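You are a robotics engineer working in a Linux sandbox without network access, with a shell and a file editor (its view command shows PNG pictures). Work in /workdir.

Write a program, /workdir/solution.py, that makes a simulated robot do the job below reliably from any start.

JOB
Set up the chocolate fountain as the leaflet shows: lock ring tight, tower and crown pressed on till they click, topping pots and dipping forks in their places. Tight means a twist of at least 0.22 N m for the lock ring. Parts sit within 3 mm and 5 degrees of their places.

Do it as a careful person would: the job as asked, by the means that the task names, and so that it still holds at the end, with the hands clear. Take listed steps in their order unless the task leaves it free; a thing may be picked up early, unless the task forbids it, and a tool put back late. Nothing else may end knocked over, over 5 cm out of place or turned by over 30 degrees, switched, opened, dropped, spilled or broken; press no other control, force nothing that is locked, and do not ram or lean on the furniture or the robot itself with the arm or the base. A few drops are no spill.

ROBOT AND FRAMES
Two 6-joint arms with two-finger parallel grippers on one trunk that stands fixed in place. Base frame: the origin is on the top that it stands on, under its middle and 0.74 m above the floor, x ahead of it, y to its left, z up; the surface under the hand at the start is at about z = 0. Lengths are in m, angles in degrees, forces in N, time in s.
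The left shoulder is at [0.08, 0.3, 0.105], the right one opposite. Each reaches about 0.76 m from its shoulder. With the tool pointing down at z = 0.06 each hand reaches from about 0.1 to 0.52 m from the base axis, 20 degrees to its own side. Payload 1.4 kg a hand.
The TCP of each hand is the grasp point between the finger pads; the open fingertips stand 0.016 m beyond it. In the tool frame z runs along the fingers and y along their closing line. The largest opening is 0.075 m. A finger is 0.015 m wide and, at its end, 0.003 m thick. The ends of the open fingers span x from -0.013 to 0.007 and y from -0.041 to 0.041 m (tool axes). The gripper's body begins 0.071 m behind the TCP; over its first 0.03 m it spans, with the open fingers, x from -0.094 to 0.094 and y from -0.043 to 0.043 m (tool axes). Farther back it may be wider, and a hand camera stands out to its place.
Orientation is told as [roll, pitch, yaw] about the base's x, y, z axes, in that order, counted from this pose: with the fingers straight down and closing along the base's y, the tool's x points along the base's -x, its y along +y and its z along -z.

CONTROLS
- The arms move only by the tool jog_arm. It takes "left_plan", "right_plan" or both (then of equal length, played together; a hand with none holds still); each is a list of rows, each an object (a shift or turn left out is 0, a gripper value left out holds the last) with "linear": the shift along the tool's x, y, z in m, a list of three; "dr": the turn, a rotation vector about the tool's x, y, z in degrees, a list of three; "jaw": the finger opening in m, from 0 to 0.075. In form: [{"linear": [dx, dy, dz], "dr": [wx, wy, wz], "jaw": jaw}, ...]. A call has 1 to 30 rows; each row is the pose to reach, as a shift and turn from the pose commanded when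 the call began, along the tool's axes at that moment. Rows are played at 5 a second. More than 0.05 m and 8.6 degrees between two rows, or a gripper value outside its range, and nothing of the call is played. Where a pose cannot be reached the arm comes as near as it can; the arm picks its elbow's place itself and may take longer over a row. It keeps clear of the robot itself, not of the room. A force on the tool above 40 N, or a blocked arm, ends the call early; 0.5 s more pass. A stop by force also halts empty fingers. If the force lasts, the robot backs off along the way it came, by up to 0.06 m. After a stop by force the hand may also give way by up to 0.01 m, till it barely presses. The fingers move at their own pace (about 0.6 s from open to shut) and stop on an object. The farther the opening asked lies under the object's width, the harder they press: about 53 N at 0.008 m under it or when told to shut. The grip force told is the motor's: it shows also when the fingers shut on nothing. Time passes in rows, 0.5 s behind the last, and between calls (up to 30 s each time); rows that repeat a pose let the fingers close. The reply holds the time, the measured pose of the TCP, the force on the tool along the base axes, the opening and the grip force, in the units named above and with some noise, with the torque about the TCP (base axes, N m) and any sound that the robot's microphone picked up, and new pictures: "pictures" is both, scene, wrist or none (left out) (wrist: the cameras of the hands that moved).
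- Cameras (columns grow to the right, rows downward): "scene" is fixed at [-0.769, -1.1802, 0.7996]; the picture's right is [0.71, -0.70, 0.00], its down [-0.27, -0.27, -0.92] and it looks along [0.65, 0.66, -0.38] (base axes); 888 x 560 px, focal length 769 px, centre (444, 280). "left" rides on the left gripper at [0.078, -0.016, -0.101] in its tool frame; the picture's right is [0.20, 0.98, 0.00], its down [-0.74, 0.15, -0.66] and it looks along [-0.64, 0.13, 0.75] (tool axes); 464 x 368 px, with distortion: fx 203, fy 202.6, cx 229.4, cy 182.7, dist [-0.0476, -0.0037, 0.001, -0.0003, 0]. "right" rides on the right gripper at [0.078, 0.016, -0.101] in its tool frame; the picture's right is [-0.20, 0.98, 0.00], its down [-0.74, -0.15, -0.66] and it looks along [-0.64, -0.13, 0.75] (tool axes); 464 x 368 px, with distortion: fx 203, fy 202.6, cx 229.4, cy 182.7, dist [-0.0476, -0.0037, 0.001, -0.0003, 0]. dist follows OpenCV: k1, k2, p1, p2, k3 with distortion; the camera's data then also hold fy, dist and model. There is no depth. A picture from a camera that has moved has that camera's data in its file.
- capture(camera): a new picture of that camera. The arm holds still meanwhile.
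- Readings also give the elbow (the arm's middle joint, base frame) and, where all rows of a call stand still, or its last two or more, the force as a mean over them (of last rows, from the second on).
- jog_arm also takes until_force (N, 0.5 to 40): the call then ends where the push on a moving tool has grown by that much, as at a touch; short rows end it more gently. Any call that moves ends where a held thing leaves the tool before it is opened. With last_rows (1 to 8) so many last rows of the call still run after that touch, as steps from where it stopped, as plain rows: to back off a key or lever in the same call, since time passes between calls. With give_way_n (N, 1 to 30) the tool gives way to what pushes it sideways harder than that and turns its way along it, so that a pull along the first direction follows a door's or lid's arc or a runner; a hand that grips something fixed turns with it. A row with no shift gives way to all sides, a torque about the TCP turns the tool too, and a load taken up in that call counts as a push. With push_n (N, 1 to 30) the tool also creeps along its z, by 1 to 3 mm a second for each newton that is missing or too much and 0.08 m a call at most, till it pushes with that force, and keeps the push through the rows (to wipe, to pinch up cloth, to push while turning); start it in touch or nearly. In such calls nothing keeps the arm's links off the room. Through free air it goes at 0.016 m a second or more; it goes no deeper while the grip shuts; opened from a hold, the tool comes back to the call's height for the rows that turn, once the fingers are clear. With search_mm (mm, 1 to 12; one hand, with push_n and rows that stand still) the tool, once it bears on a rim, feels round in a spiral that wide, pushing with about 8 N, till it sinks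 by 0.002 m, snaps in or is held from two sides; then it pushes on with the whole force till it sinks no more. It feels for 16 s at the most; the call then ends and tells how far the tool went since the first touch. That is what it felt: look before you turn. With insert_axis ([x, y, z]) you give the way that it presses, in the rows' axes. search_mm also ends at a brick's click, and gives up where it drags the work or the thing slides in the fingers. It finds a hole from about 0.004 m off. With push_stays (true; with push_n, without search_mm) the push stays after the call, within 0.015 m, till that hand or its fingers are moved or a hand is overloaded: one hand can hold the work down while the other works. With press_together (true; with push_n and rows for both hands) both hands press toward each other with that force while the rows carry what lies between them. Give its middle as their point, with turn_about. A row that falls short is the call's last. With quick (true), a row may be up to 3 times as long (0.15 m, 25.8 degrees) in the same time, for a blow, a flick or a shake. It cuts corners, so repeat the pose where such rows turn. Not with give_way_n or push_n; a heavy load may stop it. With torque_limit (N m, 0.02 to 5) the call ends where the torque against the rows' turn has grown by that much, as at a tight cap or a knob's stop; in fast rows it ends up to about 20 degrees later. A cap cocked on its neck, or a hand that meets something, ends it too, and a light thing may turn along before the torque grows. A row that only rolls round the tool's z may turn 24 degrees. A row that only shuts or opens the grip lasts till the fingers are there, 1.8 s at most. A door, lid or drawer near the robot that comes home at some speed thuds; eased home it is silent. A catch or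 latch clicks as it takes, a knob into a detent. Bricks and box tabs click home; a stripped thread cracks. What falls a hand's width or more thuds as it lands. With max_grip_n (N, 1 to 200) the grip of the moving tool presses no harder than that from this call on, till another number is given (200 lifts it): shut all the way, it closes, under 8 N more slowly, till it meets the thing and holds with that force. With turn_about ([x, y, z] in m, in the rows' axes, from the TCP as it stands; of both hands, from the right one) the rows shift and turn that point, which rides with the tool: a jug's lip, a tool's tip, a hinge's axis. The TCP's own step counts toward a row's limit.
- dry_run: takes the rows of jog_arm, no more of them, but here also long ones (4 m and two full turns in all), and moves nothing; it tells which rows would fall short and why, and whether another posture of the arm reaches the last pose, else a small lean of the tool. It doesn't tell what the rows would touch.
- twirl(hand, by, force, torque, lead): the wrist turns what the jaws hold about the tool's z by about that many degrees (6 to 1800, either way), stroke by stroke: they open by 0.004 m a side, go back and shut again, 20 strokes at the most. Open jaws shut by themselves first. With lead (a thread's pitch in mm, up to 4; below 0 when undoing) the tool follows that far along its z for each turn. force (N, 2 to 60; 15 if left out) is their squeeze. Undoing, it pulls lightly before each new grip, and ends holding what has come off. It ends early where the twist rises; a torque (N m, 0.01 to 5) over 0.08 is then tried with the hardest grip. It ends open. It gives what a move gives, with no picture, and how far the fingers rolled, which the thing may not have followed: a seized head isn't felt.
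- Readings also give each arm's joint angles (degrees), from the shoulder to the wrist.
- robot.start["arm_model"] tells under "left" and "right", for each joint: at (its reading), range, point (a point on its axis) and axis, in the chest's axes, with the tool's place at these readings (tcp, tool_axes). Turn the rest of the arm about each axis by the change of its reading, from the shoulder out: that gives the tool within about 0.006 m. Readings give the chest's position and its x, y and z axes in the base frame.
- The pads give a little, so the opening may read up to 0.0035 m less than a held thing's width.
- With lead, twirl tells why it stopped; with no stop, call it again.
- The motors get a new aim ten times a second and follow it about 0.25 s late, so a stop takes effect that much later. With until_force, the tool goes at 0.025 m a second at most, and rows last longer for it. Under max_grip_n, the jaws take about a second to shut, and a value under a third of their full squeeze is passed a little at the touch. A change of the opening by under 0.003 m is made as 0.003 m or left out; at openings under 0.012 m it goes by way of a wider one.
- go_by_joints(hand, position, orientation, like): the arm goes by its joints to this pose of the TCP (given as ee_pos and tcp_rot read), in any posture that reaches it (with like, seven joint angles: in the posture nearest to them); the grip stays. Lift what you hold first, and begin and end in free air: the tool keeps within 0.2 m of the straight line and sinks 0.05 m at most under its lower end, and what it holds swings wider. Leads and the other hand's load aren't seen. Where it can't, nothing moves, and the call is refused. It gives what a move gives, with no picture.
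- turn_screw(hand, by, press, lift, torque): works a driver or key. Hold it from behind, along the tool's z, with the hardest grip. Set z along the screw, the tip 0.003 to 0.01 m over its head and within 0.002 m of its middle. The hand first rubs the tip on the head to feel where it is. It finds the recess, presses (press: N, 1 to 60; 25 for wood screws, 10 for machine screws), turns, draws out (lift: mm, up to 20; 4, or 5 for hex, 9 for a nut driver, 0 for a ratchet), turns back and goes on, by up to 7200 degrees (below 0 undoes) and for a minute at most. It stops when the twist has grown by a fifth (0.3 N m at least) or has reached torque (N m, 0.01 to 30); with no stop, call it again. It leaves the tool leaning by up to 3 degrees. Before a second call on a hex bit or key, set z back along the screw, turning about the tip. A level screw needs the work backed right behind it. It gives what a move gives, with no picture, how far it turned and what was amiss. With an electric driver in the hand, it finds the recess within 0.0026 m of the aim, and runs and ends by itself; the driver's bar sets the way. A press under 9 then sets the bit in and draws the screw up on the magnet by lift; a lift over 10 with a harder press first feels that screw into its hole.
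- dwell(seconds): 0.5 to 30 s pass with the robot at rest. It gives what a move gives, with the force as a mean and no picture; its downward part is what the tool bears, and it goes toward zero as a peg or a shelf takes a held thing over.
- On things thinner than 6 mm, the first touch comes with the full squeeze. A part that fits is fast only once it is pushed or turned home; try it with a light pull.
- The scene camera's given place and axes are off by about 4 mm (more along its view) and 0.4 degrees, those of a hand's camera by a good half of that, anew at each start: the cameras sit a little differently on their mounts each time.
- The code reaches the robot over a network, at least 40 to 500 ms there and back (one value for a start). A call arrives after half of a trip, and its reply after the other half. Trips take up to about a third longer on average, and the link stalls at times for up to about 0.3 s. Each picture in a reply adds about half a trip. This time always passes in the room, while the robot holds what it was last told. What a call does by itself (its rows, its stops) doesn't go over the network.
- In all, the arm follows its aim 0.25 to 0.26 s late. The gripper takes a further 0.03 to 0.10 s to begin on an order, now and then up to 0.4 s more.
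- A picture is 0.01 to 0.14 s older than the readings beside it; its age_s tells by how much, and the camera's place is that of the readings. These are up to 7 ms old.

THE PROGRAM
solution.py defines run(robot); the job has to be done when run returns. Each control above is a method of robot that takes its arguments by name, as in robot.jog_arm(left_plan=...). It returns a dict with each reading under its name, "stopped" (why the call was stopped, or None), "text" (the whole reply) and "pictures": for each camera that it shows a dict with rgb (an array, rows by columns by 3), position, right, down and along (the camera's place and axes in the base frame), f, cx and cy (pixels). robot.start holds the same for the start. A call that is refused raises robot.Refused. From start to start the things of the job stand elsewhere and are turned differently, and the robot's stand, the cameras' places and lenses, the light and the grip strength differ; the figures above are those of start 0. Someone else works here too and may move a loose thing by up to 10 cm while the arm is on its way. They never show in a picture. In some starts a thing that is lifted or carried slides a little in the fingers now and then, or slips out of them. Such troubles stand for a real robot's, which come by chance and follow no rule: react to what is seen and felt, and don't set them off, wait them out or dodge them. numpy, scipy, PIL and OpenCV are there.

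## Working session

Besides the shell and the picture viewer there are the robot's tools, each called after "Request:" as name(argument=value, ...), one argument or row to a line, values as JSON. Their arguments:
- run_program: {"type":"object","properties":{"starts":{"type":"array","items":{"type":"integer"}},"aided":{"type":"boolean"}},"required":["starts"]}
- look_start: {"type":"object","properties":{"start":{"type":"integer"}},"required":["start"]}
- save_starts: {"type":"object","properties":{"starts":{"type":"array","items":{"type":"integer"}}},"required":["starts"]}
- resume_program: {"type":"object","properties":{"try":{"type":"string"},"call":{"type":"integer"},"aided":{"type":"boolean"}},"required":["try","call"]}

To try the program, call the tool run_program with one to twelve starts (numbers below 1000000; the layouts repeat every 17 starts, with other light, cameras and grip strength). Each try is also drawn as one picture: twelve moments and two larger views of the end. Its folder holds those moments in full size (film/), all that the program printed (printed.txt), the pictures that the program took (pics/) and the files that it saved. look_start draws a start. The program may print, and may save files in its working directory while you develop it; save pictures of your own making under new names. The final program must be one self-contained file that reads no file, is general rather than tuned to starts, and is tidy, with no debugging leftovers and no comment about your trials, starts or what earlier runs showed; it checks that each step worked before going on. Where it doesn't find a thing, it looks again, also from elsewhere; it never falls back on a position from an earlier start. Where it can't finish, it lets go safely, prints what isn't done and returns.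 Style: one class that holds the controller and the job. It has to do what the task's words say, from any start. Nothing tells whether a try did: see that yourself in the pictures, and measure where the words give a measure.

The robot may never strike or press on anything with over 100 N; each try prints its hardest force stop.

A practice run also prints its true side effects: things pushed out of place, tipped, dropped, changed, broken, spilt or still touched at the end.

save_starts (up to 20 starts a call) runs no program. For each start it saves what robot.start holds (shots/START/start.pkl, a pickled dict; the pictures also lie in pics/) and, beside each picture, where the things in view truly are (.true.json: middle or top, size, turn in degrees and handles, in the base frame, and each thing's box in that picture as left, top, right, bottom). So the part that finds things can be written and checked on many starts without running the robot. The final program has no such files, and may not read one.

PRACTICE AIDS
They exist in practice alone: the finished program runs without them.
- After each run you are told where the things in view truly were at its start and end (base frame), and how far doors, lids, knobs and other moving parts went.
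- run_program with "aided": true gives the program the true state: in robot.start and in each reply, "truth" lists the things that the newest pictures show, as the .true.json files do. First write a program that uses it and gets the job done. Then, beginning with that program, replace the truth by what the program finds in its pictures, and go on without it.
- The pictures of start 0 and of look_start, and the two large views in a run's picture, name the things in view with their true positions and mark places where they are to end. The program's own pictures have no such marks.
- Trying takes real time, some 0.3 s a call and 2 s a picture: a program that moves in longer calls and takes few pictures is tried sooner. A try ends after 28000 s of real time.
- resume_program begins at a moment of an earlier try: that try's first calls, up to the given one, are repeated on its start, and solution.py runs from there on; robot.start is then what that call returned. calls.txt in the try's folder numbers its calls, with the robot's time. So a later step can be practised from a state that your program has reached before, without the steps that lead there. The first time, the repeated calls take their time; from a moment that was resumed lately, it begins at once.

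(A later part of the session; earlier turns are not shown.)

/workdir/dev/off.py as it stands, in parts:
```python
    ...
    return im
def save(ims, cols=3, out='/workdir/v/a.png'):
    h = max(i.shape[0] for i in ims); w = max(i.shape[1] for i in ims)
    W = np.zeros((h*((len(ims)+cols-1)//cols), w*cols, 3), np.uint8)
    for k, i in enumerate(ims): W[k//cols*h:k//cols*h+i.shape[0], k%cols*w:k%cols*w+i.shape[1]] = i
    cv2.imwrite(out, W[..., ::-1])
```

Request:
run_program(
  starts=[92,93,94,95,96,97,98,99,100,101,102,103],
)

```text
start 92: the program ran to its end; ended at 1264 s after 626 calls; force stops 0; side effects: none; picture: runs/038_start92/film.png
truly, at the start (base frame, m): fountain base middle [0.212, 0.044, 0.06], turned -61.0 degrees; fountain basin middle [0.288, 0.352, 0.023], turned -19.0 degrees; auger middle [0.406, -0.098, 0.07], turned -90.0 degrees; large tier middle [0.292, -0.219, 0.023], turned -90.0 degrees; medium tier middle [0.338, -0.34, 0.022], turned -90.0 degrees; small tier middle [0.403, -0.26, 0.021], turned -90.0 degrees; pink topping pot middle [0.501, 0.318, 0.024], turned 13.0 degrees; white topping pot middle [0.5, 0.434, 0.024], turned 44.0 degrees; red dipping fork middle [0.481, -0.364, 0.066], turned -90.0 degrees; teal dipping fork middle [0.48, -0.28, 0.066], turned -90.0 degrees; yellow dipping fork middle [0.48, -0.322, 0.066], turned -90.0 degrees; lock ring middle [0.446, 0.089, 0.019], turned 12.0 degrees; fountain tower middle [0.442, -0.157, 0.029], turned 158.0 degrees; fountain crown middle [0.429, 0.002, 0.019], turned 140.0 degrees; fork holder middle [0.48, -0.322, 0.023], turned 0.0 degrees; pink t-shirt middle [0.316, -0.529, 0.032], its own corners (two of the hem, then the upper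 outer ends) [[0.32, -0.608, 0.001], [0.312, -0.536, 0.001], [0.414, -0.48, 0.001], [0.239, -0.584, 0.001]], the middle of its top edge [0.338, -0.445, 0.005], 20% lying open
truly, at the end (base frame, m): fountain base middle [0.212, 0.045, 0.06], turned -61.0 degrees; fountain basin middle [0.211, 0.045, 0.093], turned -103.0 degrees; large tier middle [0.212, 0.045, 0.128], turned -43.0 degrees; medium tier middle [0.212, 0.045, 0.159], turned 61.0 degrees; small tier middle [0.212, 0.044, 0.19], turned -31.0 degrees; pink topping pot middle [0.123, 0.134, 0.034], turned -32.0 degrees; white topping pot middle [0.183, 0.168, 0.034], turned 172.0 degrees; red dipping fork middle [0.235, -0.083, 0.074], turned -50.0 degrees; teal dipping fork middle [0.271, -0.064, 0.074], turned -42.0 degrees; yellow dipping fork middle [0.306, -0.046, 0.074], turned -41.0 degrees; lock ring middle [0.212, 0.045, 0.092], turned -23.0 degrees; fountain tower middle [0.212, 0.045, 0.155], turned 81.0 degrees; fountain crown middle [0.212, 0.045, 0.218], turned 136.0 degrees; pink t-shirt middle [0.316, -0.529, 0.032], its own corners (two of the hem, then the upper outer ends) [[0.32, -0.608, 0.001], [0.312, -0.536, 0.001], [0.414, -0.48, 0.001], [0.239, -0.584, 0.001]], the middle of its top edge [0.338, -0.445, 0.005], 20% lying open; fork holder middle [0.48, -0.323, 0.023], turned 1.0 degrees; red checked napkin middle [0.343, 0.563, 0.02], its own corners [[0.238, 0.586, 0.001], [0.293, 0.512, 0.001], [0.304, 0.483, 0.001], [0.455, 0.633, 0.001]], 26% lying open
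The fountain is set up.

start 93: the program ran to its end; ended at 1301 s after 631 calls; force stops 0; side effects: none; picture: runs/038_start93/film.png
truly, at the start (base frame, m): fountain base middle [0.275, 0.03, 0.06], turned -90.0 degrees; fountain basin middle [0.276, 0.362, 0.023], turned 172.0 degrees; auger middle [0.41, -0.105, 0.07], turned -90.0 degrees; large tier middle [0.295, -0.225, 0.023], turned -90.0 degrees; medium tier middle [0.34, -0.346, 0.022], turned -90.0 degrees; small tier middle [0.405, -0.267, 0.021], turned -90.0 degrees; pink topping pot middle [0.455, 0.335, 0.024], turned -117.0 degrees; white topping pot middle [0.497, 0.442, 0.024], turned 8.0 degrees; red dipping fork middle [0.482, -0.372, 0.066], turned -90.0 degrees; teal dipping fork middle [0.482, -0.288, 0.066], turned -90.0 degrees; yellow dipping fork middle [0.482, -0.33, 0.066], turned -90.0 degrees; lock ring middle [0.409, 0.112, 0.019], turned -139.0 degrees; fountain tower middle [0.44, -0.185, 0.068], turned -90.0 degrees; fountain crown middle [0.407, 0.001, 0.019], turned 1.0 degrees; fork holder middle [0.482, -0.33, 0.023], turned 0.0 degrees; pink t-shirt middle [0.316, -0.529, 0.032], its own corners (two of the hem, then the upper outer ends) [[0.32, -0.608, 0.001], [0.312, -0.536, 0.001], [0.414, -0.48, 0.001], [0.239, -0.584, 0.001]], the middle of its top edge [0.338, -0.445, 0.005], 20% lying open
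truly, at the end (base frame, m): fountain base middle [0.275, 0.03, 0.06], turned -90.0 degrees; fountain basin middle [0.274, 0.031, 0.093], turned 91.0 degrees; large tier middle [0.276, 0.03, 0.128], turned -50.0 degrees; medium tier middle [0.275, 0.03, 0.159], turned 51.0 degrees; small tier middle [0.274, 0.03, 0.19], turned -41.0 degrees; white topping pot middle [0.31, 0.152, 0.034], turned 133.0 degrees; red dipping fork middle [0.234, -0.093, 0.074], turned -40.0 degrees; teal dipping fork middle [0.273, -0.093, 0.074], turned -76.0 degrees; yellow dipping fork middle [0.314, -0.093, 0.074], turned -51.0 degrees; lock ring middle [0.275, 0.03, 0.092], turned -168.0 degrees; fountain tower middle [0.275, 0.03, 0.155], turned -46.0 degrees; fountain crown middle [0.275, 0.03, 0.218], turned 127.0 degrees; pink t-shirt middle [0.316, -0.529, 0.032], its own corners (two of the hem, then the upper outer ends) [[0.32, -0.608, 0.001], [0.312, -0.536, 0.001], [0.414, -0.48, 0.001], [0.239, -0.584, 0.001]], the middle of its top edge [0.338, -0.445, 0.005], 20% lying open; fork holder middle [0.482, -0.33, 0.023], turned 0.0 degrees; red checked napkin middle [0.343, 0.563, 0.02], its own corners [[0.238, 0.586, 0.001], [0.293, 0.512, 0.001], [0.304, 0.483, 0.001], [0.455, 0.633, 0.001]], 26% lying open
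The fountain is set up.

start 94: the program ran to its end; ended at 1331 s after 645 calls; force stops 0; side effects: none; picture: runs/038_start94/film.png
truly, at the start (base frame, m): fountain base middle [0.225, -0.02, 0.06], turned -90.0 degrees; fountain basin middle [0.272, 0.297, 0.023], turned 93.0 degrees; auger middle [0.36, -0.155, 0.07], turned -90.0 degrees; large tier middle [0.245, -0.275, 0.023], turned -90.0 degrees; medium tier middle [0.29, -0.396, 0.022], turned -90.0 degrees; small tier middle [0.419, -0.253, 0.021], turned 94.0 degrees; pink topping pot middle [0.418, 0.251, 0.024], turned 77.0 degrees; white topping pot middle [0.473, 0.372, 0.022], turned 118.0 degrees; red dipping fork middle [0.432, -0.422, 0.066], turned -90.0 degrees; teal dipping fork middle [0.432, -0.338, 0.066], turned -90.0 degrees; yellow dipping fork middle [0.432, -0.38, 0.066], turned -90.0 degrees; lock ring middle [0.428, 0.142, 0.019], turned -121.0 degrees; fountain tower middle [0.446, -0.061, 0.029], turned 81.0 degrees; fork holder middle [0.432, -0.38, 0.023], turned 0.0 degrees; red checked napkin middle [0.293, 0.513, 0.02], its own corners [[0.188, 0.536, 0.001], [0.243, 0.462, 0.001], [0.254, 0.433, 0.001], [0.405, 0.583, 0.001]], 26% lying open; fountain board middle [0.295, -0.02, 0.012], turned -90.0 degrees
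truly, at the end (base frame, m): fountain base middle [0.225, -0.02, 0.06], turned -90.0 degrees; fountain basin middle [0.224, -0.021, 0.093], turned 12.0 degrees; large tier middle [0.226, -0.02, 0.128], turned -21.0 degrees; medium tier middle [0.225, -0.02, 0.159], turned 61.0 degrees; small tier middle [0.225, -0.02, 0.19], turned 145.0 degrees; pink topping pot middle [0.191, 0.102, 0.034], turned -9.0 degrees; white topping pot middle [0.259, 0.101, 0.034], turned 34.0 degrees; red dipping fork middle [0.183, -0.144, 0.074], turned -29.0 degrees; teal dipping fork middle [0.224, -0.143, 0.074], turned -69.0 degrees; yellow dipping fork middle [0.263, -0.143, 0.074], turned -39.0 degrees; lock ring middle [0.225, -0.02, 0.092], turned -173.0 degrees; fountain tower middle [0.225, -0.02, 0.155], turned 106.0 degrees; fountain crown middle [0.225, -0.02, 0.218], turned -90.0 degrees; red checked napkin middle [0.293, 0.513, 0.02], its own corners [[0.188, 0.536, 0.001], [0.243, 0.462, 0.001], [0.254, 0.433, 0.001], [0.405, 0.583, 0.001]], 26% lying open; fork holder middle [0.432, -0.38, 0.023], turned 0.0 degrees; pink t-shirt middle [0.266, -0.579, 0.032], its own corners (two of the hem, then the upper outer ends) [[0.27, -0.658, 0.001], [0.262, -0.586, 0.001], [0.364, -0.53, 0.001], [0.189, -0.634, 0.001]], the middle of its top edge [0.288, -0.495, 0.005], 20% lying open
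The fountain is set up.

start 95: the program ran to its end; ended at 1087 s after 582 calls; force stops 0; side effects: none; picture: runs/038_start95/film.png
truly, at the start (base frame, m): fountain base middle [0.291, 0.019, 0.06], turned -10.0 degrees; fountain basin middle [0.247, 0.353, 0.023], turned -42.0 degrees; auger middle [0.41, -0.105, 0.07], turned -90.0 degrees; large tier middle [0.266, -0.169, 0.023], turned -153.0 degrees; medium tier middle [0.34, -0.346, 0.022], turned -90.0 degrees; small tier middle [0.405, -0.267, 0.021], turned -90.0 degrees; pink topping pot middle [0.5, 0.338, 0.024], turned 21.0 degrees; white topping pot middle [0.465, 0.431, 0.024], turned -50.0 degrees; red dipping fork middle [0.482, -0.372, 0.066], turned -90.0 degrees; teal dipping fork middle [0.482, -0.288, 0.066], turned -90.0 degrees; yellow dipping fork middle [0.482, -0.33, 0.066], turned -90.0 degrees; lock ring middle [0.322, 0.169, 0.019], turned 71.0 degrees; fountain tower middle [0.414, -0.175, 0.029], turned 169.0 degrees; fountain crown middle [0.418, 0.227, 0.019], turned -5.0 degrees; fork holder middle [0.482, -0.33, 0.023], turned 0.0 degrees; pink t-shirt middle [0.316, -0.529, 0.032], its own corners (two of the hem, then the upper outer ends) [[0.32, -0.608, 0.001], [0.312, -0.536, 0.001], [0.414, -0.48, 0.001], [0.239, -0.584, 0.001]], the middle of its top edge [0.338, -0.445, 0.005], 20% lying open
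truly, at the end (base frame, m): fountain base middle [0.291, 0.019, 0.06], turned -10.0 degrees; fountain basin middle [0.29, 0.019, 0.093], turned -127.0 degrees; large tier middle [0.291, 0.019, 0.128], turned -144.0 degrees; medium tier middle [0.291, 0.019, 0.159], turned 42.0 degrees; small tier middle [0.291, 0.019, 0.19], turned -40.0 degrees; pink topping pot middle [0.166, 0.006, 0.034], turned -3.0 degrees; white topping pot middle [0.176, 0.075, 0.034], turned -113.0 degrees; red dipping fork middle [0.406, -0.04, 0.074], turned -15.0 degrees; teal dipping fork middle [0.413, 0.0, 0.074], turned -50.0 degrees; yellow dipping fork middle [0.421, 0.038, 0.074], turned -35.0 degrees; fountain tower middle [0.291, 0.019, 0.155], turned -148.0 degrees; fountain crown middle [0.291, 0.019, 0.218], turned -38.0 degrees; pink t-shirt middle [0.316, -0.529, 0.032], its own corners (two of the hem, then the upper outer ends) [[0.32, -0.608, 0.001], [0.312, -0.536, 0.001], [0.414, -0.48, 0.001], [0.239, -0.584, 0.001]], the middle of its top edge [0.338, -0.445, 0.005], 20% lying open; fork holder middle [0.481, -0.33, 0.023], turned 0.0 degrees; red checked napkin middle [0.343, 0.563, 0.02], its own corners [[0.238, 0.586, 0.001], [0.293, 0.512, 0.001], [0.304, 0.483, 0.001], [0.455, 0.633, 0.001]], 26% lying open
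The fountain is set up.

start 96: the program ran to its end; ended at 1069 s after 594 calls; force stops 0; side effects: none; picture: runs/038_start96/film.png
truly, at the start (base frame, m): fountain base middle [0.216, 0.036, 0.06], turned -104.0 degrees; fountain basin middle [0.302, 0.356, 0.023], turned -27.0 degrees; auger middle [0.41, -0.105, 0.07], turned -90.0 degrees; large tier middle [0.295, -0.225, 0.023], turned -90.0 degrees; medium tier middle [0.34, -0.346, 0.022], turned -90.0 degrees; small tier middle [0.405, -0.267, 0.021], turned -90.0 degrees; pink topping pot middle [0.508, 0.307, 0.024], turned 37.0 degrees; white topping pot middle [0.525, 0.422, 0.022], turned -64.0 degrees; red dipping fork middle [0.482, -0.372, 0.066], turned -90.0 degrees; teal dipping fork middle [0.482, -0.288, 0.066], turned -90.0 degrees; yellow dipping fork middle [0.482, -0.33, 0.066], turned -90.0 degrees; lock ring middle [0.393, 0.109, 0.019], turned -123.0 degrees; fountain tower middle [0.485, -0.126, 0.029], turned 140.0 degrees; fountain crown middle [0.409, -0.006, 0.019], turned -120.0 degrees; fork holder middle [0.482, -0.33, 0.023], turned 0.0 degrees; pink t-shirt middle [0.316, -0.529, 0.032], its own corners (two of the hem, then the upper outer ends) [[0.32, -0.608, 0.001], [0.312, -0.536, 0.001], [0.414, -0.48, 0.001], [0.239, -0.584, 0.001]], the middle of its top edge [0.338, -0.445, 0.005], 20% lying open
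truly, at the end (base frame, m): fountain base middle [0.216, 0.036, 0.06], turned -104.0 degrees; fountain basin middle [0.217, 0.036, 0.093], turned -101.0 degrees; large tier middle [0.216, 0.035, 0.128], turned -46.0 degrees; medium tier middle [0.216, 0.036, 0.159], turned 63.0 degrees; small tier middle [0.216, 0.037, 0.19], turned -34.0 degrees; pink topping pot middle [0.211, 0.163, 0.034], turned -45.0 degrees; white topping pot middle [0.278, 0.146, 0.034], turned 178.0 degrees; red dipping fork middle [0.147, -0.076, 0.074], turned -39.0 degrees; teal dipping fork middle [0.186, -0.083, 0.074], turned -83.0 degrees; yellow dipping fork middle [0.224, -0.093, 0.074], turned -40.0 degrees; lock ring middle [0.216, 0.036, 0.092], turned -164.0 degrees; fountain tower middle [0.216, 0.036, 0.155], turned -148.0 degrees; fountain crown middle [0.216, 0.036, 0.218], turned -99.0 degrees; pink t-shirt middle [0.316, -0.529, 0.032], its own corners (two of the hem, then the upper outer ends) [[0.32, -0.608, 0.001], [0.312, -0.536, 0.001], [0.414, -0.48, 0.001], [0.239, -0.584, 0.001]], the middle of its top edge [0.338, -0.445, 0.005], 20% lying open; fork holder middle [0.482, -0.33, 0.023], turned 0.0 degrees; red checked napkin middle [0.343, 0.563, 0.02], its own corners [[0.238, 0.586, 0.001], [0.293, 0.512, 0.001], [0.304, 0.483, 0.001], [0.455, 0.633, 0.001]], 26% lying open
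The fountain is set up.

start 97: the program ran to its end; ended at 1310 s after 692 calls; force stops 0; side effects: none; picture: runs/038_start97/film.png
truly, at the start (base frame, m): fountain base middle [0.225, -0.02, 0.06], turned -90.0 degrees; fountain basin middle [0.268, 0.329, 0.023], turned -175.0 degrees; auger middle [0.36, -0.155, 0.07], turned -90.0 degrees; large tier middle [0.245, -0.275, 0.023], turned -90.0 degrees; medium tier middle [0.29, -0.396, 0.022], turned -90.0 degrees; small tier middle [0.355, -0.317, 0.021], turned -90.0 degrees; pink topping pot middle [0.428, 0.246, 0.024], turned 2.0 degrees; white topping pot middle [0.412, 0.367, 0.024], turned -26.0 degrees; red dipping fork middle [0.432, -0.422, 0.066], turned -90.0 degrees; teal dipping fork middle [0.432, -0.338, 0.066], turned -90.0 degrees; yellow dipping fork middle [0.432, -0.38, 0.066], turned -90.0 degrees; lock ring middle [0.396, -0.047, 0.019], turned -69.0 degrees; fountain tower middle [0.37, -0.207, 0.029], turned 152.0 degrees; fountain crown middle [0.361, 0.156, 0.019], turned -155.0 degrees; fork holder middle [0.432, -0.38, 0.023], turned 0.0 degrees; red checked napkin middle [0.293, 0.513, 0.02], its own corners [[0.188, 0.536, 0.001], [0.243, 0.462, 0.001], [0.254, 0.433, 0.001], [0.405, 0.583, 0.001]], 26% lying open
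truly, at the end (base frame, m): fountain base middle [0.225, -0.02, 0.06], turned -90.0 degrees; fountain basin middle [0.226, -0.02, 0.093], turned 106.0 degrees; large tier middle [0.224, -0.02, 0.128], turned -19.0 degrees; medium tier middle [0.225, -0.019, 0.159], turned 47.0 degrees; small tier middle [0.225, -0.02, 0.19], turned -29.0 degrees; pink topping pot middle [0.192, 0.103, 0.034], turned -59.0 degrees; white topping pot middle [0.26, 0.102, 0.034], turned 68.0 degrees; red dipping fork middle [0.185, -0.145, 0.074], turned -94.0 degrees; teal dipping fork middle [0.224, -0.143, 0.074], turned -54.0 degrees; yellow dipping fork middle [0.263, -0.143, 0.074], turned -41.0 degrees; lock ring middle [0.225, -0.02, 0.092], turned -72.0 degrees; fountain tower middle [0.225, -0.02, 0.155], turned -50.0 degrees; fountain crown middle [0.225, -0.02, 0.218], turned 168.0 degrees; fork holder middle [0.432, -0.38, 0.023], turned 0.0 degrees; red checked napkin middle [0.293, 0.513, 0.02], its own corners [[0.188, 0.536, 0.001], [0.243, 0.462, 0.001], [0.254, 0.433, 0.001], [0.405, 0.583, 0.001]], 26% lying open; pink t-shirt middle [0.266, -0.579, 0.032], its own corners (two of the hem, then the upper outer ends) [[0.27, -0.658, 0.001], [0.262, -0.586, 0.001], [0.364, -0.53, 0.001], [0.189, -0.634, 0.001]], the middle of its top edge [0.288, -0.495, 0.005], 20% lying open
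The fountain is set up.

start 98: the program ran to its end; ended at 1565 s after 815 calls; force stops 0; side effects: none; picture: runs/038_start98/film.png
truly, at the start (base frame, m): fountain base middle [0.228, 0.031, 0.06], turned 76.0 degrees; fountain basin middle [0.252, 0.339, 0.023], turned 87.0 degrees; auger middle [0.41, -0.105, 0.07], turned -90.0 degrees; large tier middle [0.295, -0.225, 0.023], turned -90.0 degrees; medium tier middle [0.34, -0.346, 0.022], turned -90.0 degrees; small tier middle [0.405, -0.267, 0.021], turned -90.0 degrees; pink topping pot middle [0.463, 0.328, 0.024], turned 5.0 degrees; white topping pot middle [0.454, 0.424, 0.024], turned 138.0 degrees; red dipping fork middle [0.482, -0.372, 0.066], turned -90.0 degrees; teal dipping fork middle [0.482, -0.288, 0.066], turned -90.0 degrees; yellow dipping fork middle [0.482, -0.33, 0.066], turned -90.0 degrees; fountain tower middle [0.475, -0.174, 0.029], turned -65.0 degrees; fountain crown middle [0.472, 0.068, 0.019], turned 44.0 degrees; fork holder middle [0.482, -0.33, 0.023], turned 0.0 degrees; pink t-shirt middle [0.316, -0.529, 0.032], its own corners (two of the hem, then the upper outer ends) [[0.32, -0.608, 0.001], [0.312, -0.536, 0.001], [0.414, -0.48, 0.001], [0.239, -0.584, 0.001]], the middle of its top edge [0.338, -0.445, 0.005], 20% lying open; red checked napkin middle [0.343, 0.563, 0.02], its own corners [[0.238, 0.586, 0.001], [0.293, 0.512, 0.001], [0.304, 0.483, 0.001], [0.455, 0.633, 0.001]], 26% lying open
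truly, at the end (base frame, m): fountain base middle [0.228, 0.031, 0.06], turned 75.0 degrees; fountain basin middle [0.227, 0.031, 0.093], turned -3.0 degrees; large tier middle [0.228, 0.031, 0.128], turned -45.0 degrees; medium tier middle [0.228, 0.032, 0.159], turned 54.0 degrees; small tier middle [0.228, 0.031, 0.19], turned -35.0 degrees; white topping pot middle [0.164, -0.079, 0.034], turned 65.0 degrees; red dipping fork middle [0.482, -0.372, 0.066], turned -90.0 degrees; teal dipping fork middle [0.522, -0.27, 0.01], turned -137.0 degrees; yellow dipping fork middle [0.219, 0.163, 0.074], turned -21.0 degrees; fountain tower middle [0.228, 0.031, 0.155], turned 2.0 degrees; fountain crown middle [0.228, 0.031, 0.218], turned 65.0 degrees; pink t-shirt middle [0.316, -0.529, 0.032], its own corners (two of the hem, then the upper outer ends) [[0.32, -0.608, 0.001], [0.312, -0.536, 0.001], [0.414, -0.48, 0.001], [0.239, -0.584, 0.001]], the middle of its top edge [0.338, -0.445, 0.005], 20% lying open; fork holder middle [0.482, -0.33, 0.023], turned 0.0 degrees; red checked napkin middle [0.343, 0.563, 0.02], its own corners [[0.238, 0.586, 0.001], [0.293, 0.512, 0.001], [0.304, 0.483, 0.001], [0.455, 0.633, 0.001]], 26% lying open
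Not done: teal fork, red fork, yellow fork

start 99: the program ran to its end; ended at 1248 s after 684 calls; force stops 0; side effects: none; picture: runs/038_start99/film.png
truly, at the start (base frame, m): fountain base middle [0.183, 0.043, 0.06], turned -103.0 degrees; fountain basin middle [0.305, 0.349, 0.023], turned 176.0 degrees; auger middle [0.41, -0.105, 0.07], turned -90.0 degrees; large tier middle [0.295, -0.225, 0.023], turned -90.0 degrees; medium tier middle [0.34, -0.346, 0.022], turned -90.0 degrees; small tier middle [0.405, -0.267, 0.021], turned -90.0 degrees; pink topping pot middle [0.552, 0.363, 0.016], turned -13.0 degrees; white topping pot middle [0.523, 0.455, 0.022], turned 57.0 degrees; red dipping fork middle [0.482, -0.372, 0.066], turned -90.0 degrees; teal dipping fork middle [0.482, -0.288, 0.066], turned -90.0 degrees; yellow dipping fork middle [0.482, -0.33, 0.066], turned -90.0 degrees; lock ring middle [0.358, 0.194, 0.019], turned 159.0 degrees; fountain tower middle [0.361, -0.039, 0.029], turned -135.0 degrees; fountain crown middle [0.486, 0.23, 0.019], turned -20.0 degrees; fork holder middle [0.482, -0.33, 0.023], turned 0.0 degrees; pink t-shirt middle [0.316, -0.529, 0.032], its own corners (two of the hem, then the upper outer ends) [[0.32, -0.608, 0.001], [0.312, -0.536, 0.001], [0.414, -0.48, 0.001], [0.239, -0.584, 0.001]], the middle of its top edge [0.338, -0.445, 0.005], 20% lying open
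truly, at the end (base frame, m): fountain base middle [0.183, 0.043, 0.06], turned -103.0 degrees; fountain basin middle [0.183, 0.044, 0.093], turned 70.0 degrees; large tier middle [0.183, 0.043, 0.128], turned -34.0 degrees; medium tier middle [0.184, 0.043, 0.159], turned 67.0 degrees; small tier middle [0.183, 0.043, 0.19], turned -23.0 degrees; pink topping pot middle [0.177, 0.17, 0.034], turned -120.0 degrees; white topping pot middle [0.243, 0.155, 0.034], turned -52.0 degrees; red dipping fork middle [0.115, -0.069, 0.074], turned 22.0 degrees; teal dipping fork middle [0.154, -0.076, 0.074], turned -32.0 degrees; yellow dipping fork middle [0.193, -0.085, 0.074], turned -32.0 degrees; lock ring middle [0.183, 0.043, 0.092], turned 103.0 degrees; fountain tower middle [0.183, 0.043, 0.155], turned 72.0 degrees; fountain crown middle [0.183, 0.043, 0.218], turned -72.0 degrees; pink t-shirt middle [0.316, -0.529, 0.032], its own corners (two of the hem, then the upper outer ends) [[0.32, -0.608, 0.001], [0.312, -0.536, 0.001], [0.414, -0.48, 0.001], [0.239, -0.584, 0.001]], the middle of its top edge [0.338, -0.445, 0.005], 20% lying open; red checked napkin middle [0.343, 0.563, 0.02], its own corners [[0.238, 0.586, 0.001], [0.293, 0.512, 0.001], [0.304, 0.483, 0.001], [0.455, 0.633, 0.001]], 26% lying open; fork holder middle [0.48, -0.33, 0.023], turned 0.0 degrees
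The fountain is set up.

start 100: the program ran to its end; ended at 1180 s after 609 calls; force stops 0; side effects: none; picture: runs/038_start100/film.png
truly, at the start (base frame, m): fountain base middle [0.289, -0.081, 0.06], turned -9.0 degrees; fountain basin middle [0.218, 0.236, 0.023], turned 80.0 degrees; auger middle [0.41, -0.205, 0.07], turned -90.0 degrees; large tier middle [0.295, -0.325, 0.023], turned -90.0 degrees; medium tier middle [0.353, -0.474, 0.022], turned -91.0 degrees; small tier middle [0.405, -0.367, 0.021], turned -90.0 degrees; pink topping pot middle [0.523, 0.222, 0.022], turned -107.0 degrees; white topping pot middle [0.41, 0.302, 0.024], turned 119.0 degrees; red dipping fork middle [0.482, -0.472, 0.066], turned -90.0 degrees; teal dipping fork middle [0.482, -0.388, 0.066], turned -90.0 degrees; yellow dipping fork middle [0.482, -0.43, 0.066], turned -90.0 degrees; lock ring middle [0.353, 0.052, 0.019], turned -180.0 degrees; fountain tower middle [0.465, -0.267, 0.029], turned 48.0 degrees; fountain crown middle [0.394, 0.15, 0.019], turned -154.0 degrees; pink t-shirt middle [0.316, -0.629, 0.032], its own corners (two of the hem, then the upper outer ends) [[0.32, -0.708, 0.001], [0.312, -0.636, 0.001], [0.414, -0.58, 0.001], [0.239, -0.684, 0.001]], the middle of its top edge [0.338, -0.545, 0.005], 20% lying open; red checked napkin middle [0.343, 0.463, 0.02], its own corners [[0.238, 0.486, 0.001], [0.293, 0.412, 0.001], [0.304, 0.383, 0.001], [0.455, 0.533, 0.001]], 26% lying open
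truly, at the end (base frame, m): fountain base middle [0.289, -0.081, 0.06], turned -9.0 degrees; fountain basin middle [0.289, -0.082, 0.093], turned 11.0 degrees; auger middle [0.289, -0.08, 0.158], turned -62.0 degrees; large tier middle [0.289, -0.081, 0.128], turned -25.0 degrees; medium tier middle [0.288, -0.081, 0.159], turned -109.0 degrees; small tier middle [0.289, -0.081, 0.19], turned -32.0 degrees; pink topping pot middle [0.163, -0.096, 0.034], turned -106.0 degrees; white topping pot middle [0.173, -0.028, 0.034], turned 61.0 degrees; red dipping fork middle [0.408, -0.142, 0.074], turned -18.0 degrees; teal dipping fork middle [0.411, -0.098, 0.074], turned -43.0 degrees; yellow dipping fork middle [0.417, -0.059, 0.074], turned -23.0 degrees; fountain tower middle [0.289, -0.081, 0.155], turned -167.0 degrees; fountain crown middle [0.289, -0.081, 0.218], turned -161.0 degrees; red checked napkin middle [0.343, 0.463, 0.02], its own corners [[0.238, 0.486, 0.001], [0.293, 0.412, 0.001], [0.304, 0.383, 0.001], [0.455, 0.533, 0.001]], 26% lying open; fork holder middle [0.482, -0.43, 0.023], turned 0.0 degrees; pink t-shirt middle [0.316, -0.629, 0.032], its own corners (two of the hem, then the upper outer ends) [[0.32, -0.708, 0.001], [0.312, -0.636, 0.001], [0.414, -0.58, 0.001], [0.239, -0.684, 0.001]], the middle of its top edge [0.338, -0.545, 0.005], 20% lying open
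The fountain is set up.

start 101: the program ran to its end; ended at 1276 s after 696 calls; force stops 0; side effects: none; picture: runs/038_start101/film.png
truly, at the start (base frame, m): fountain base middle [0.215, 0.036, 0.06], turned 110.0 degrees; fountain basin middle [0.305, 0.315, 0.023], turned -90.0 degrees; auger middle [0.41, -0.105, 0.07], turned -90.0 degrees; large tier middle [0.295, -0.225, 0.023], turned -90.0 degrees; medium tier middle [0.34, -0.346, 0.022], turned -90.0 degrees; small tier middle [0.405, -0.267, 0.021], turned -90.0 degrees; pink topping pot middle [0.529, 0.354, 0.021], turned 52.0 degrees; white topping pot middle [0.347, 0.438, 0.024], turned 169.0 degrees; red dipping fork middle [0.482, -0.372, 0.066], turned -90.0 degrees; teal dipping fork middle [0.482, -0.288, 0.066], turned -90.0 degrees; yellow dipping fork middle [0.482, -0.33, 0.066], turned -90.0 degrees; lock ring middle [0.465, 0.051, 0.019], turned 97.0 degrees; fountain tower middle [0.412, -0.182, 0.029], turned -156.0 degrees; fountain crown middle [0.471, 0.18, 0.019], turned -156.0 degrees; fork holder middle [0.482, -0.33, 0.023], turned 0.0 degrees; pink t-shirt middle [0.316, -0.529, 0.032], its own corners (two of the hem, then the upper outer ends) [[0.32, -0.608, 0.001], [0.312, -0.536, 0.001], [0.414, -0.48, 0.001], [0.239, -0.584, 0.001]], the middle of its top edge [0.338, -0.445, 0.005], 20% lying open
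truly, at the end (base frame, m): fountain base middle [0.215, 0.036, 0.06], turned 110.0 degrees; fountain basin middle [0.215, 0.035, 0.093], turned -175.0 degrees; large tier middle [0.215, 0.036, 0.128], turned -40.0 degrees; medium tier middle [0.214, 0.036, 0.159], turned 54.0 degrees; small tier middle [0.215, 0.035, 0.19], turned -30.0 degrees; red dipping fork middle [0.209, 0.169, 0.074], turned 0.0 degrees; teal dipping fork middle [0.171, 0.155, 0.074], turned -40.0 degrees; yellow dipping fork middle [0.136, 0.141, 0.074], turned 26.0 degrees; lock ring middle [0.215, 0.036, 0.092], turned 60.0 degrees; fountain tower middle [0.215, 0.036, 0.155], turned -62.0 degrees; fountain crown middle [0.215, 0.036, 0.218], turned 165.0 degrees; pink t-shirt middle [0.316, -0.529, 0.032], its own corners (two of the hem, then the upper outer ends) [[0.32, -0.608, 0.001], [0.312, -0.536, 0.001], [0.414, -0.48, 0.001], [0.239, -0.584, 0.001]], the middle of its top edge [0.338, -0.445, 0.005], 20% lying open; fork holder middle [0.481, -0.33, 0.023], turned 0.0 degrees; red checked napkin middle [0.343, 0.563, 0.02], its own corners [[0.238, 0.586, 0.001], [0.293, 0.512, 0.001], [0.304, 0.483, 0.001], [0.455, 0.633, 0.001]], 26% lying open
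The fountain is set up.

start 102: the program ran to its end; ended at 977 s after 416 calls; force stops 0; side effects: none; picture: runs/038_start102/film.png
truly, at the start (base frame, m): fountain base middle [0.227, 0.022, 0.06], turned -105.0 degrees; fountain basin middle [0.277, 0.324, 0.023], turned 47.0 degrees; auger middle [0.41, -0.105, 0.07], turned -90.0 degrees; large tier middle [0.295, -0.225, 0.023], turned -90.0 degrees; medium tier middle [0.34, -0.346, 0.022], turned -90.0 degrees; small tier middle [0.405, -0.267, 0.021], turned -90.0 degrees; pink topping pot middle [0.483, 0.308, 0.024], turned -54.0 degrees; white topping pot middle [0.523, 0.441, 0.022], turned 40.0 degrees; red dipping fork middle [0.482, -0.372, 0.066], turned -90.0 degrees; teal dipping fork middle [0.482, -0.288, 0.066], turned -90.0 degrees; yellow dipping fork middle [0.482, -0.33, 0.066], turned -90.0 degrees; lock ring middle [0.47, 0.173, 0.019], turned -101.0 degrees; fountain tower middle [0.458, -0.152, 0.029], turned 97.0 degrees; fountain crown middle [0.438, 0.049, 0.019], turned 37.0 degrees; fork holder middle [0.482, -0.33, 0.023], turned 0.0 degrees; pink t-shirt middle [0.316, -0.529, 0.032], its own corners (two of the hem, then the upper outer ends) [[0.32, -0.608, 0.001], [0.312, -0.536, 0.001], [0.414, -0.48, 0.001], [0.239, -0.584, 0.001]], the middle of its top edge [0.338, -0.445, 0.005], 20% lying open
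truly, at the end (base frame, m): fountain base middle [0.227, 0.022, 0.06], turned -105.0 degrees; fountain basin middle [0.228, 0.023, 0.093], turned -32.0 degrees; auger middle [0.227, 0.023, 0.158], turned -55.0 degrees; large tier middle [0.227, 0.022, 0.128], turned -50.0 degrees; medium tier middle [0.391, -0.262, 0.03], turned -60.0 degrees; small tier middle [0.405, -0.267, 0.021], turned -90.0 degrees; pink topping pot middle [0.483, 0.308, 0.024], turned -54.0 degrees; white topping pot middle [0.524, 0.441, 0.022], turned 40.0 degrees; red dipping fork middle [0.482, -0.372, 0.066], turned -90.0 degrees; teal dipping fork middle [0.482, -0.288, 0.066], turned -90.0 degrees; yellow dipping fork middle [0.482, -0.33, 0.066], turned -90.0 degrees; lock ring middle [0.227, 0.022, 0.092], turned -148.0 degrees; fountain tower middle [0.227, 0.022, 0.155], turned 171.0 degrees; fountain crown middle [0.438, 0.049, 0.019], turned 37.0 degrees; pink t-shirt middle [0.316, -0.529, 0.032], its own corners (two of the hem, then the upper outer ends) [[0.32, -0.608, 0.001], [0.312, -0.536, 0.001], [0.414, -0.48, 0.001], [0.239, -0.584, 0.001]], the middle of its top edge [0.338, -0.445, 0.005], 20% lying open; fork holder middle [0.482, -0.33, 0.023], turned 0.0 degrees
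Not done: medium tier, small tier, crown, white pot, pink pot, yellow fork, teal fork, red fork

start 103: the program ran to its end; ended at 1366 s after 675 calls; force stops 0; side effects: none; picture: runs/038_start103/film.png
truly, at the start (base frame, m): fountain base middle [0.242, 0.106, 0.06], turned -13.0 degrees; fountain basin middle [0.217, 0.398, 0.023], turned 95.0 degrees; auger middle [0.41, -0.055, 0.07], turned -90.0 degrees; large tier middle [0.295, -0.175, 0.023], turned -90.0 degrees; medium tier middle [0.34, -0.296, 0.022], turned -90.0 degrees; small tier middle [0.405, -0.217, 0.021], turned -90.0 degrees; pink topping pot middle [0.483, 0.379, 0.024], turned -136.0 degrees; white topping pot middle [0.4, 0.439, 0.024], turned 75.0 degrees; red dipping fork middle [0.482, -0.322, 0.066], turned -90.0 degrees; teal dipping fork middle [0.482, -0.238, 0.066], turned -90.0 degrees; yellow dipping fork middle [0.482, -0.28, 0.066], turned -90.0 degrees; lock ring middle [0.483, 0.111, 0.019], turned 10.0 degrees; fountain tower middle [0.487, -0.018, 0.029], turned -81.0 degrees; fountain crown middle [0.414, 0.271, 0.019], turned 150.0 degrees; fork holder middle [0.482, -0.28, 0.023], turned 0.0 degrees; pink t-shirt middle [0.316, -0.479, 0.032], its own corners (two of the hem, then the upper outer ends) [[0.32, -0.558, 0.001], [0.312, -0.486, 0.001], [0.414, -0.43, 0.001], [0.239, -0.534, 0.001]], the middle of its top edge [0.338, -0.395, 0.005], 20% lying open
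truly, at the end (base frame, m): fountain base middle [0.243, 0.107, 0.06], turned -13.0 degrees; fountain basin middle [0.244, 0.106, 0.093], turned -5.0 degrees; large tier middle [0.243, 0.107, 0.128], turned -77.0 degrees; medium tier middle [0.243, 0.106, 0.159], turned 57.0 degrees; small tier middle [0.243, 0.106, 0.19], turned -38.0 degrees; red dipping fork middle [0.353, 0.038, 0.073], turned -14.0 degrees; teal dipping fork middle [0.365, 0.079, 0.074], turned -53.0 degrees; yellow dipping fork middle [0.375, 0.119, 0.074], turned -24.0 degrees; lock ring middle [0.243, 0.107, 0.092], turned 172.0 degrees; fountain tower middle [0.243, 0.107, 0.155], turned 48.0 degrees; fountain crown middle [0.243, 0.107, 0.218], turned 109.0 degrees; pink t-shirt middle [0.316, -0.479, 0.032], its own corners (two of the hem, then the upper outer ends) [[0.32, -0.558, 0.001], [0.312, -0.486, 0.001], [0.414, -0.43, 0.001], [0.239, -0.534, 0.001]], the middle of its top edge [0.338, -0.395, 0.005], 20% lying open; fork holder middle [0.481, -0.281, 0.023], turned 0.0 degrees; red checked napkin middle [0.343, 0.613, 0.02], its own corners [[0.238, 0.636, 0.001], [0.293, 0.562, 0.001], [0.304, 0.533, 0.001], [0.455, 0.683, 0.001]], 26% lying open
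The fountain is set up.
```

```bash
cd /workdir; cmp solution.py dev/clean_038.py && echo same; ls runs/038_start102 runs/038_start102/film; ls runs/038_start102/pics | wc -l; cat runs/038_start102/printed.txt runs/038_start98/printed.txt; sed -n '1,5p' runs/038_start102/calls.txt | cut -c1-300; ls runs/038_start102/pics | tail -8
```

```text
same
runs/038_start102:
calls.txt
film
film.png
pics
printed.txt
solution.py

runs/038_start102/film:
00_0s.png
01_33s.png
02_74s.png
03_101s.png
04_147s.png
05_223s.png
06_314s.png
07_395s.png
08_561s.png
09_700s.png
10_916s.png
11_977s.png
318
Not done: medium tier, small tier, crown, white pot, pink pot, yellow fork, teal fork, red fork
Not done: teal fork, red fork, yellow fork
1 4.2 s jog_arm
2 7.3 s jog_arm
3 7.6 s capture
4 15.7 s jog_arm
5 16.0 s capture
458_left.json
458_left.png
460_left.json
460_left.png
462_left.json
462_left.png
464_left.json
464_left.png
```

View /workdir/runs/038_start102/film.png

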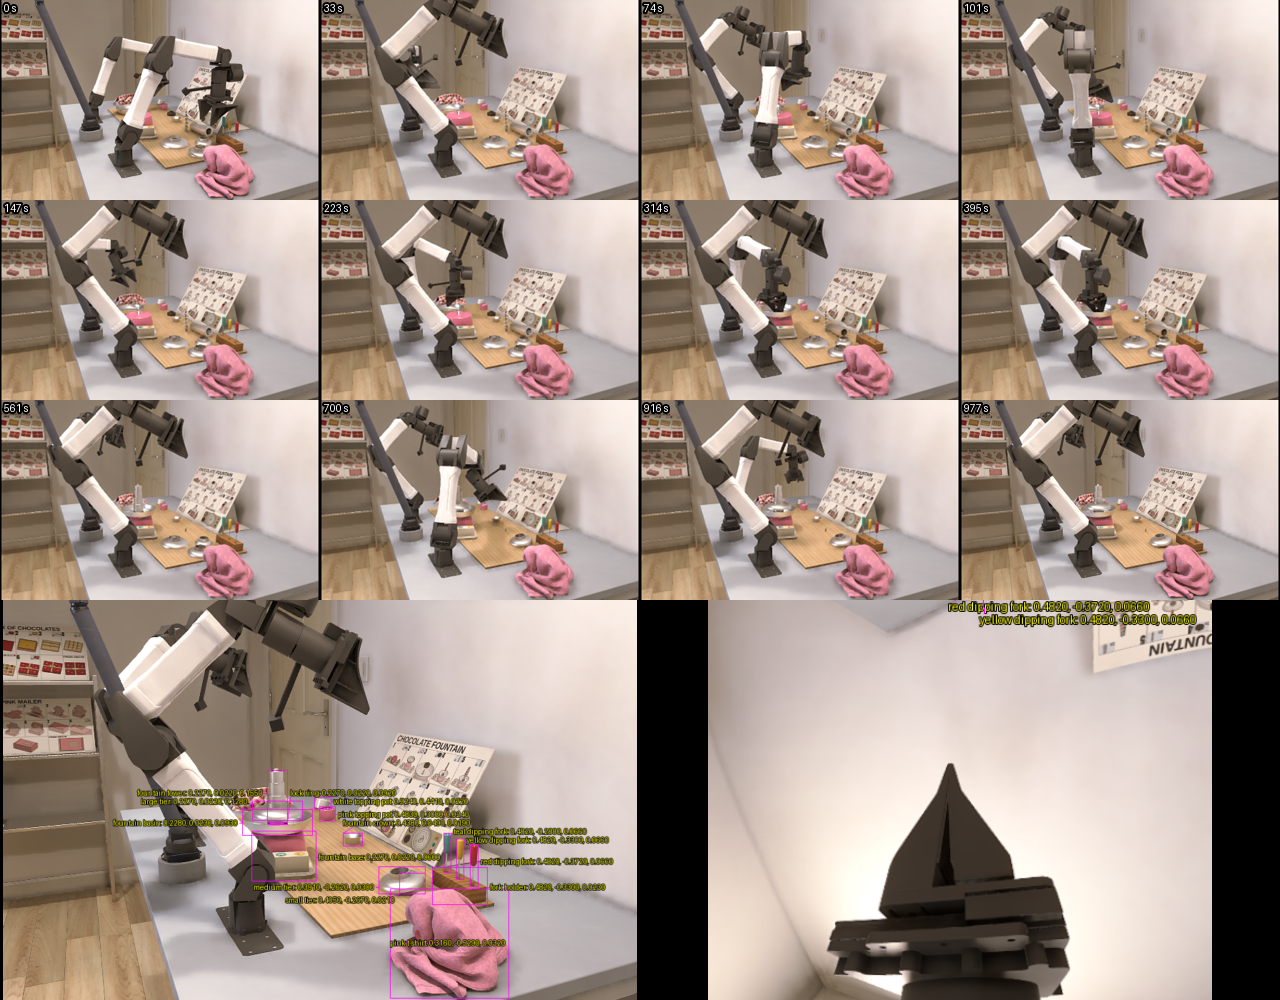

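```bash
cd /workdir; awk '$2>590 && $2<720' runs/038_start102/calls.txt | tr '\n' ';' | sed 's/ s / /g; s/jog_arm/j/g; s/capture/C/g'; echo; ls runs/038_start102/pics/*.png | sed 's/.*\///; s/.png//' | tail -62 | tr '\n' ' '; cat > dev/sheet.py <<'E'
import sys,glob,cv2,numpy as np,os
run,lo,hi,cols,k=sys.argv[1],int(sys.argv[2]),int(sys.argv[3]),int(sys.argv[4]),float(sys.argv[5])
fs=[f for f in sorted(glob.glob(f'/workdir/runs/{run}/pics/*.png'),key=lambda f:int(os.path.basename(f).split('_')[0])) if lo<=int(os.path.basename(f).split('_')[0])<=hi]
ims=[]
for f in fs:
    im=cv2.resize(cv2.imread(f),None,fx=k,fy=k,interpolation=cv2.INTER_AREA if k<1 else cv2.INTER_CUBIC); cv2.putText(im,os.path.basename(f)[:-4],(3,14),0,.5,(0,255,255),1); ims.append(im)
h,w=ims[0].shape[:2]; W=np.zeros((h*((len(ims)+cols-1)//cols),w*cols,3),np.uint8)
for i,im in enumerate(ims): W[i//cols*h:i//cols*h+h,i%cols*w:i%cols*w+w]=im
cv2.imwrite('/workdir/v/a.png',W)
E
```

```text
269 590.4 C;270 595.3 j;271 596.3 j;272 597.3 j;273 597.6 C;274 598.1 C;275 603.2 j;276 603.5 C;277 604.0 C;278 608.2 j;279 608.5 C;280 609.0 C;281 612.6 j;282 614.3 j;283 615.7 j;284 616.0 C;285 621.8 j;286 628.8 j;287 629.1 C;288 631.0 j;289 632.0 j;290 632.3 C;291 633.8 j;292 634.9 j;293 636.5 j;294 638.5 j;295 638.8 C;296 643.9 j;297 644.5 C;298 649.5 j;299 649.8 C;300 657.6 j;301 661.0 j;302 661.4 C;303 663.8 j;304 664.1 C;305 666.7 j;306 667.0 C;307 674.1 j;308 677.3 j;309 677.6 C;310 679.4 C;311 682.3 j;312 682.6 C;313 685.7 j;314 686.0 C;315 689.4 j;316 689.7 C;317 696.8 j;318 697.2 C;319 700.4 j;320 700.7 C;321 707.7 j;322 710.1 j;323 710.4 C;324 713.9 j;325 714.2 C;326 717.2 j;327 717.5 C;
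318_left 320_right 321_left 325_right 329_right 332_right 337_right 339_right 341_right 344_right 347_right 349_right 352_right 353_right 355_right 357_right 359_right 361_right 364_right 367_right 369_right 371_right 373_right 375_left 377_left 379_left 382_left 385_left 388_left 390_left 392_left 394_left 398_left 400_left 402_right 404_right 407_right 409_right 413_right 415_right 417_right 419_right 422_right 424_right 426_right 428_right 430_left 433_left 435_left 437_left 439_left 442_left 444_left 446_left 449_left 452_left 454_left 457_left 458_left 460_left 462_left 464_left 
```

```bash
cd /workdir; python dev/sheet.py 038_start102 329 361 4 0.8
```

```text
(no output)
```

View /workdir/v/a.png

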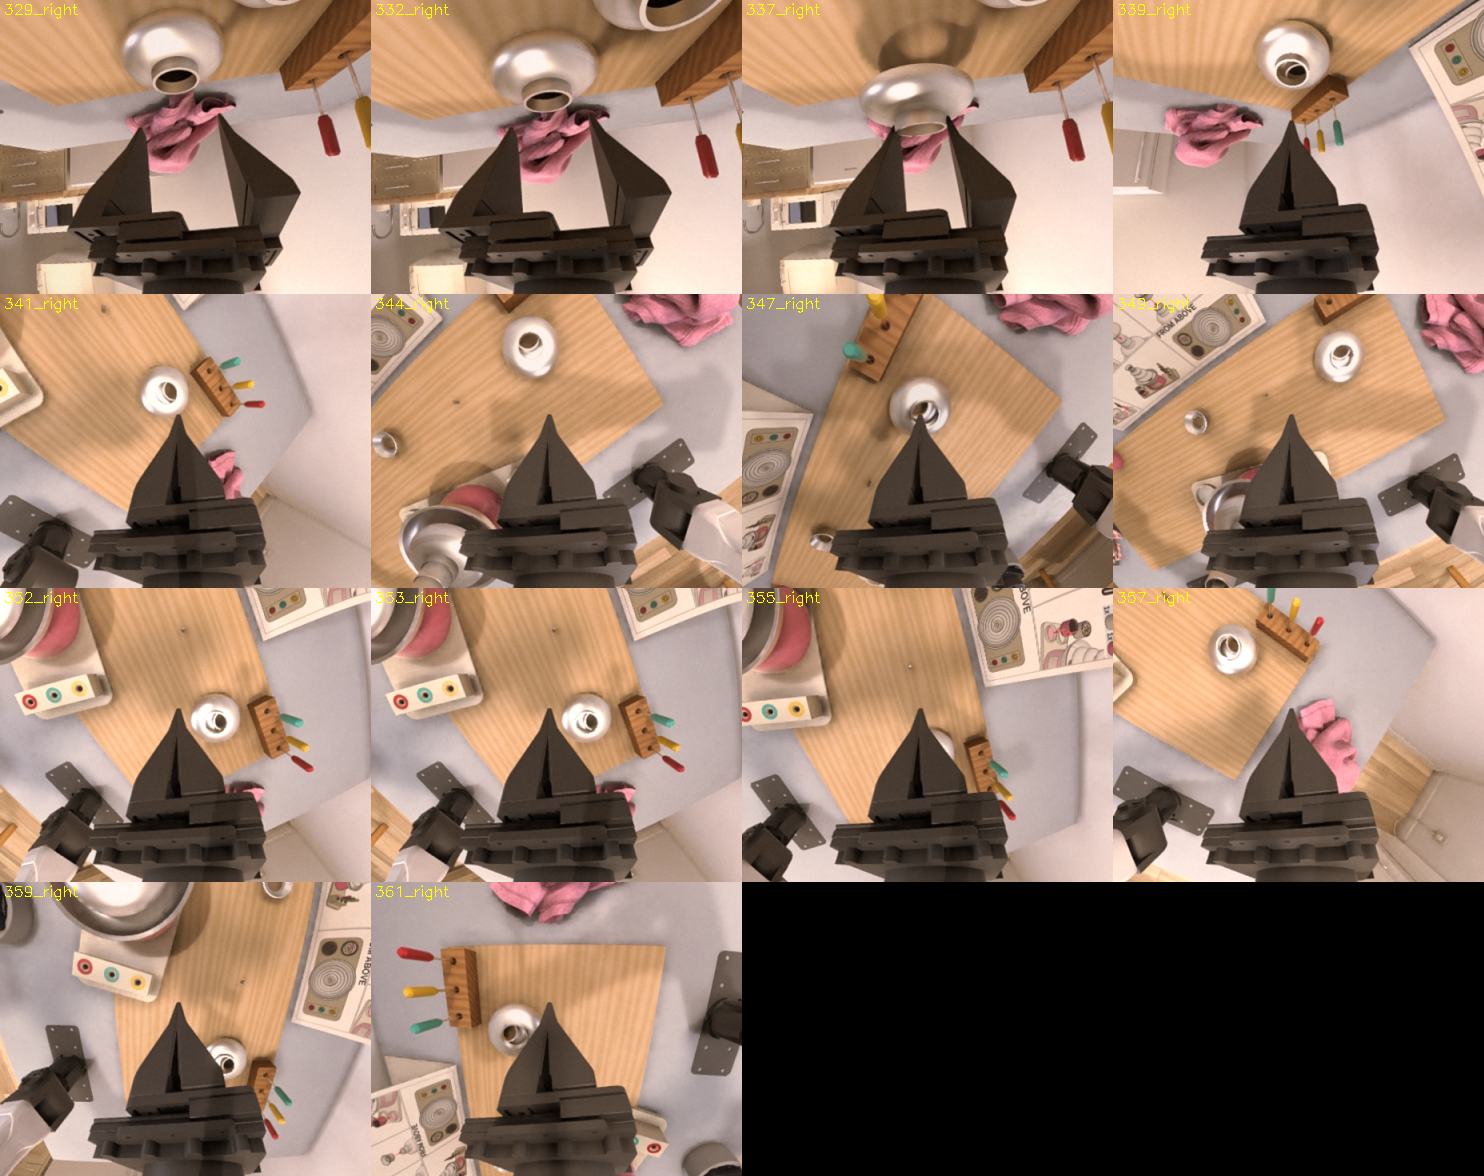

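```bash
cd /workdir; ls runs/038_start98/pics/*.png | sed 's/.*\///; s/.png//' | sort -n | tail -150 | tr '\n' ' '
```

```text
522_left 526_left 528_left 532_left 539_left 542_left 545_left 547_left 551_left 554_right 558_right 565_right 567_right 571_right 574_right 578_right 580_right 584_right 586_right 589_right 594_right 596_left 598_right 599_left 603_right 604_left 606_right 607_left 611_right 612_left 616_right 617_left 621_right 622_left 625_right 626_left 630_right 631_left 633_right 634_left 636_right 637_left 641_right 642_left 643_right 646_right 650_right 657_right 659_right 663_right 665_right 669_right 670_right 672_right 674_right 676_right 678_right 681_right 684_right 685_right 688_right 690_right 692_right 694_right 696_right 698_right 699_right 701_right 703_right 705_right 707_right 710_right 712_right 713_right 715_right 717_right 719_right 721_right 725_right 727_right 728_right 730_right 732_right 734_right 736_right 738_right 741_right 742_right 744_right 747_right 749_right 751_right 753_right 755_right 756_right 758_right 760_right 763_right 765_right 768_right 770_right 771_right 773_right 775_right 778_right 780_right 782_right 784_right 785_right 787_right 789_right 791_right 793_right 795_right 797_right 798_right 800_right 803_right 805_right 807_right 809_right 811_right 812_right 814_right 816_right 818_right 821_right 823_right 826_right 827_right 829_right 832_right 834_right 836_right 838_right 841_right 842_right 844_right 847_right 849_right 851_right 853_right 856_right 857_right 859_right 861_right 863_right 865_right 868_right 870_right 
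```

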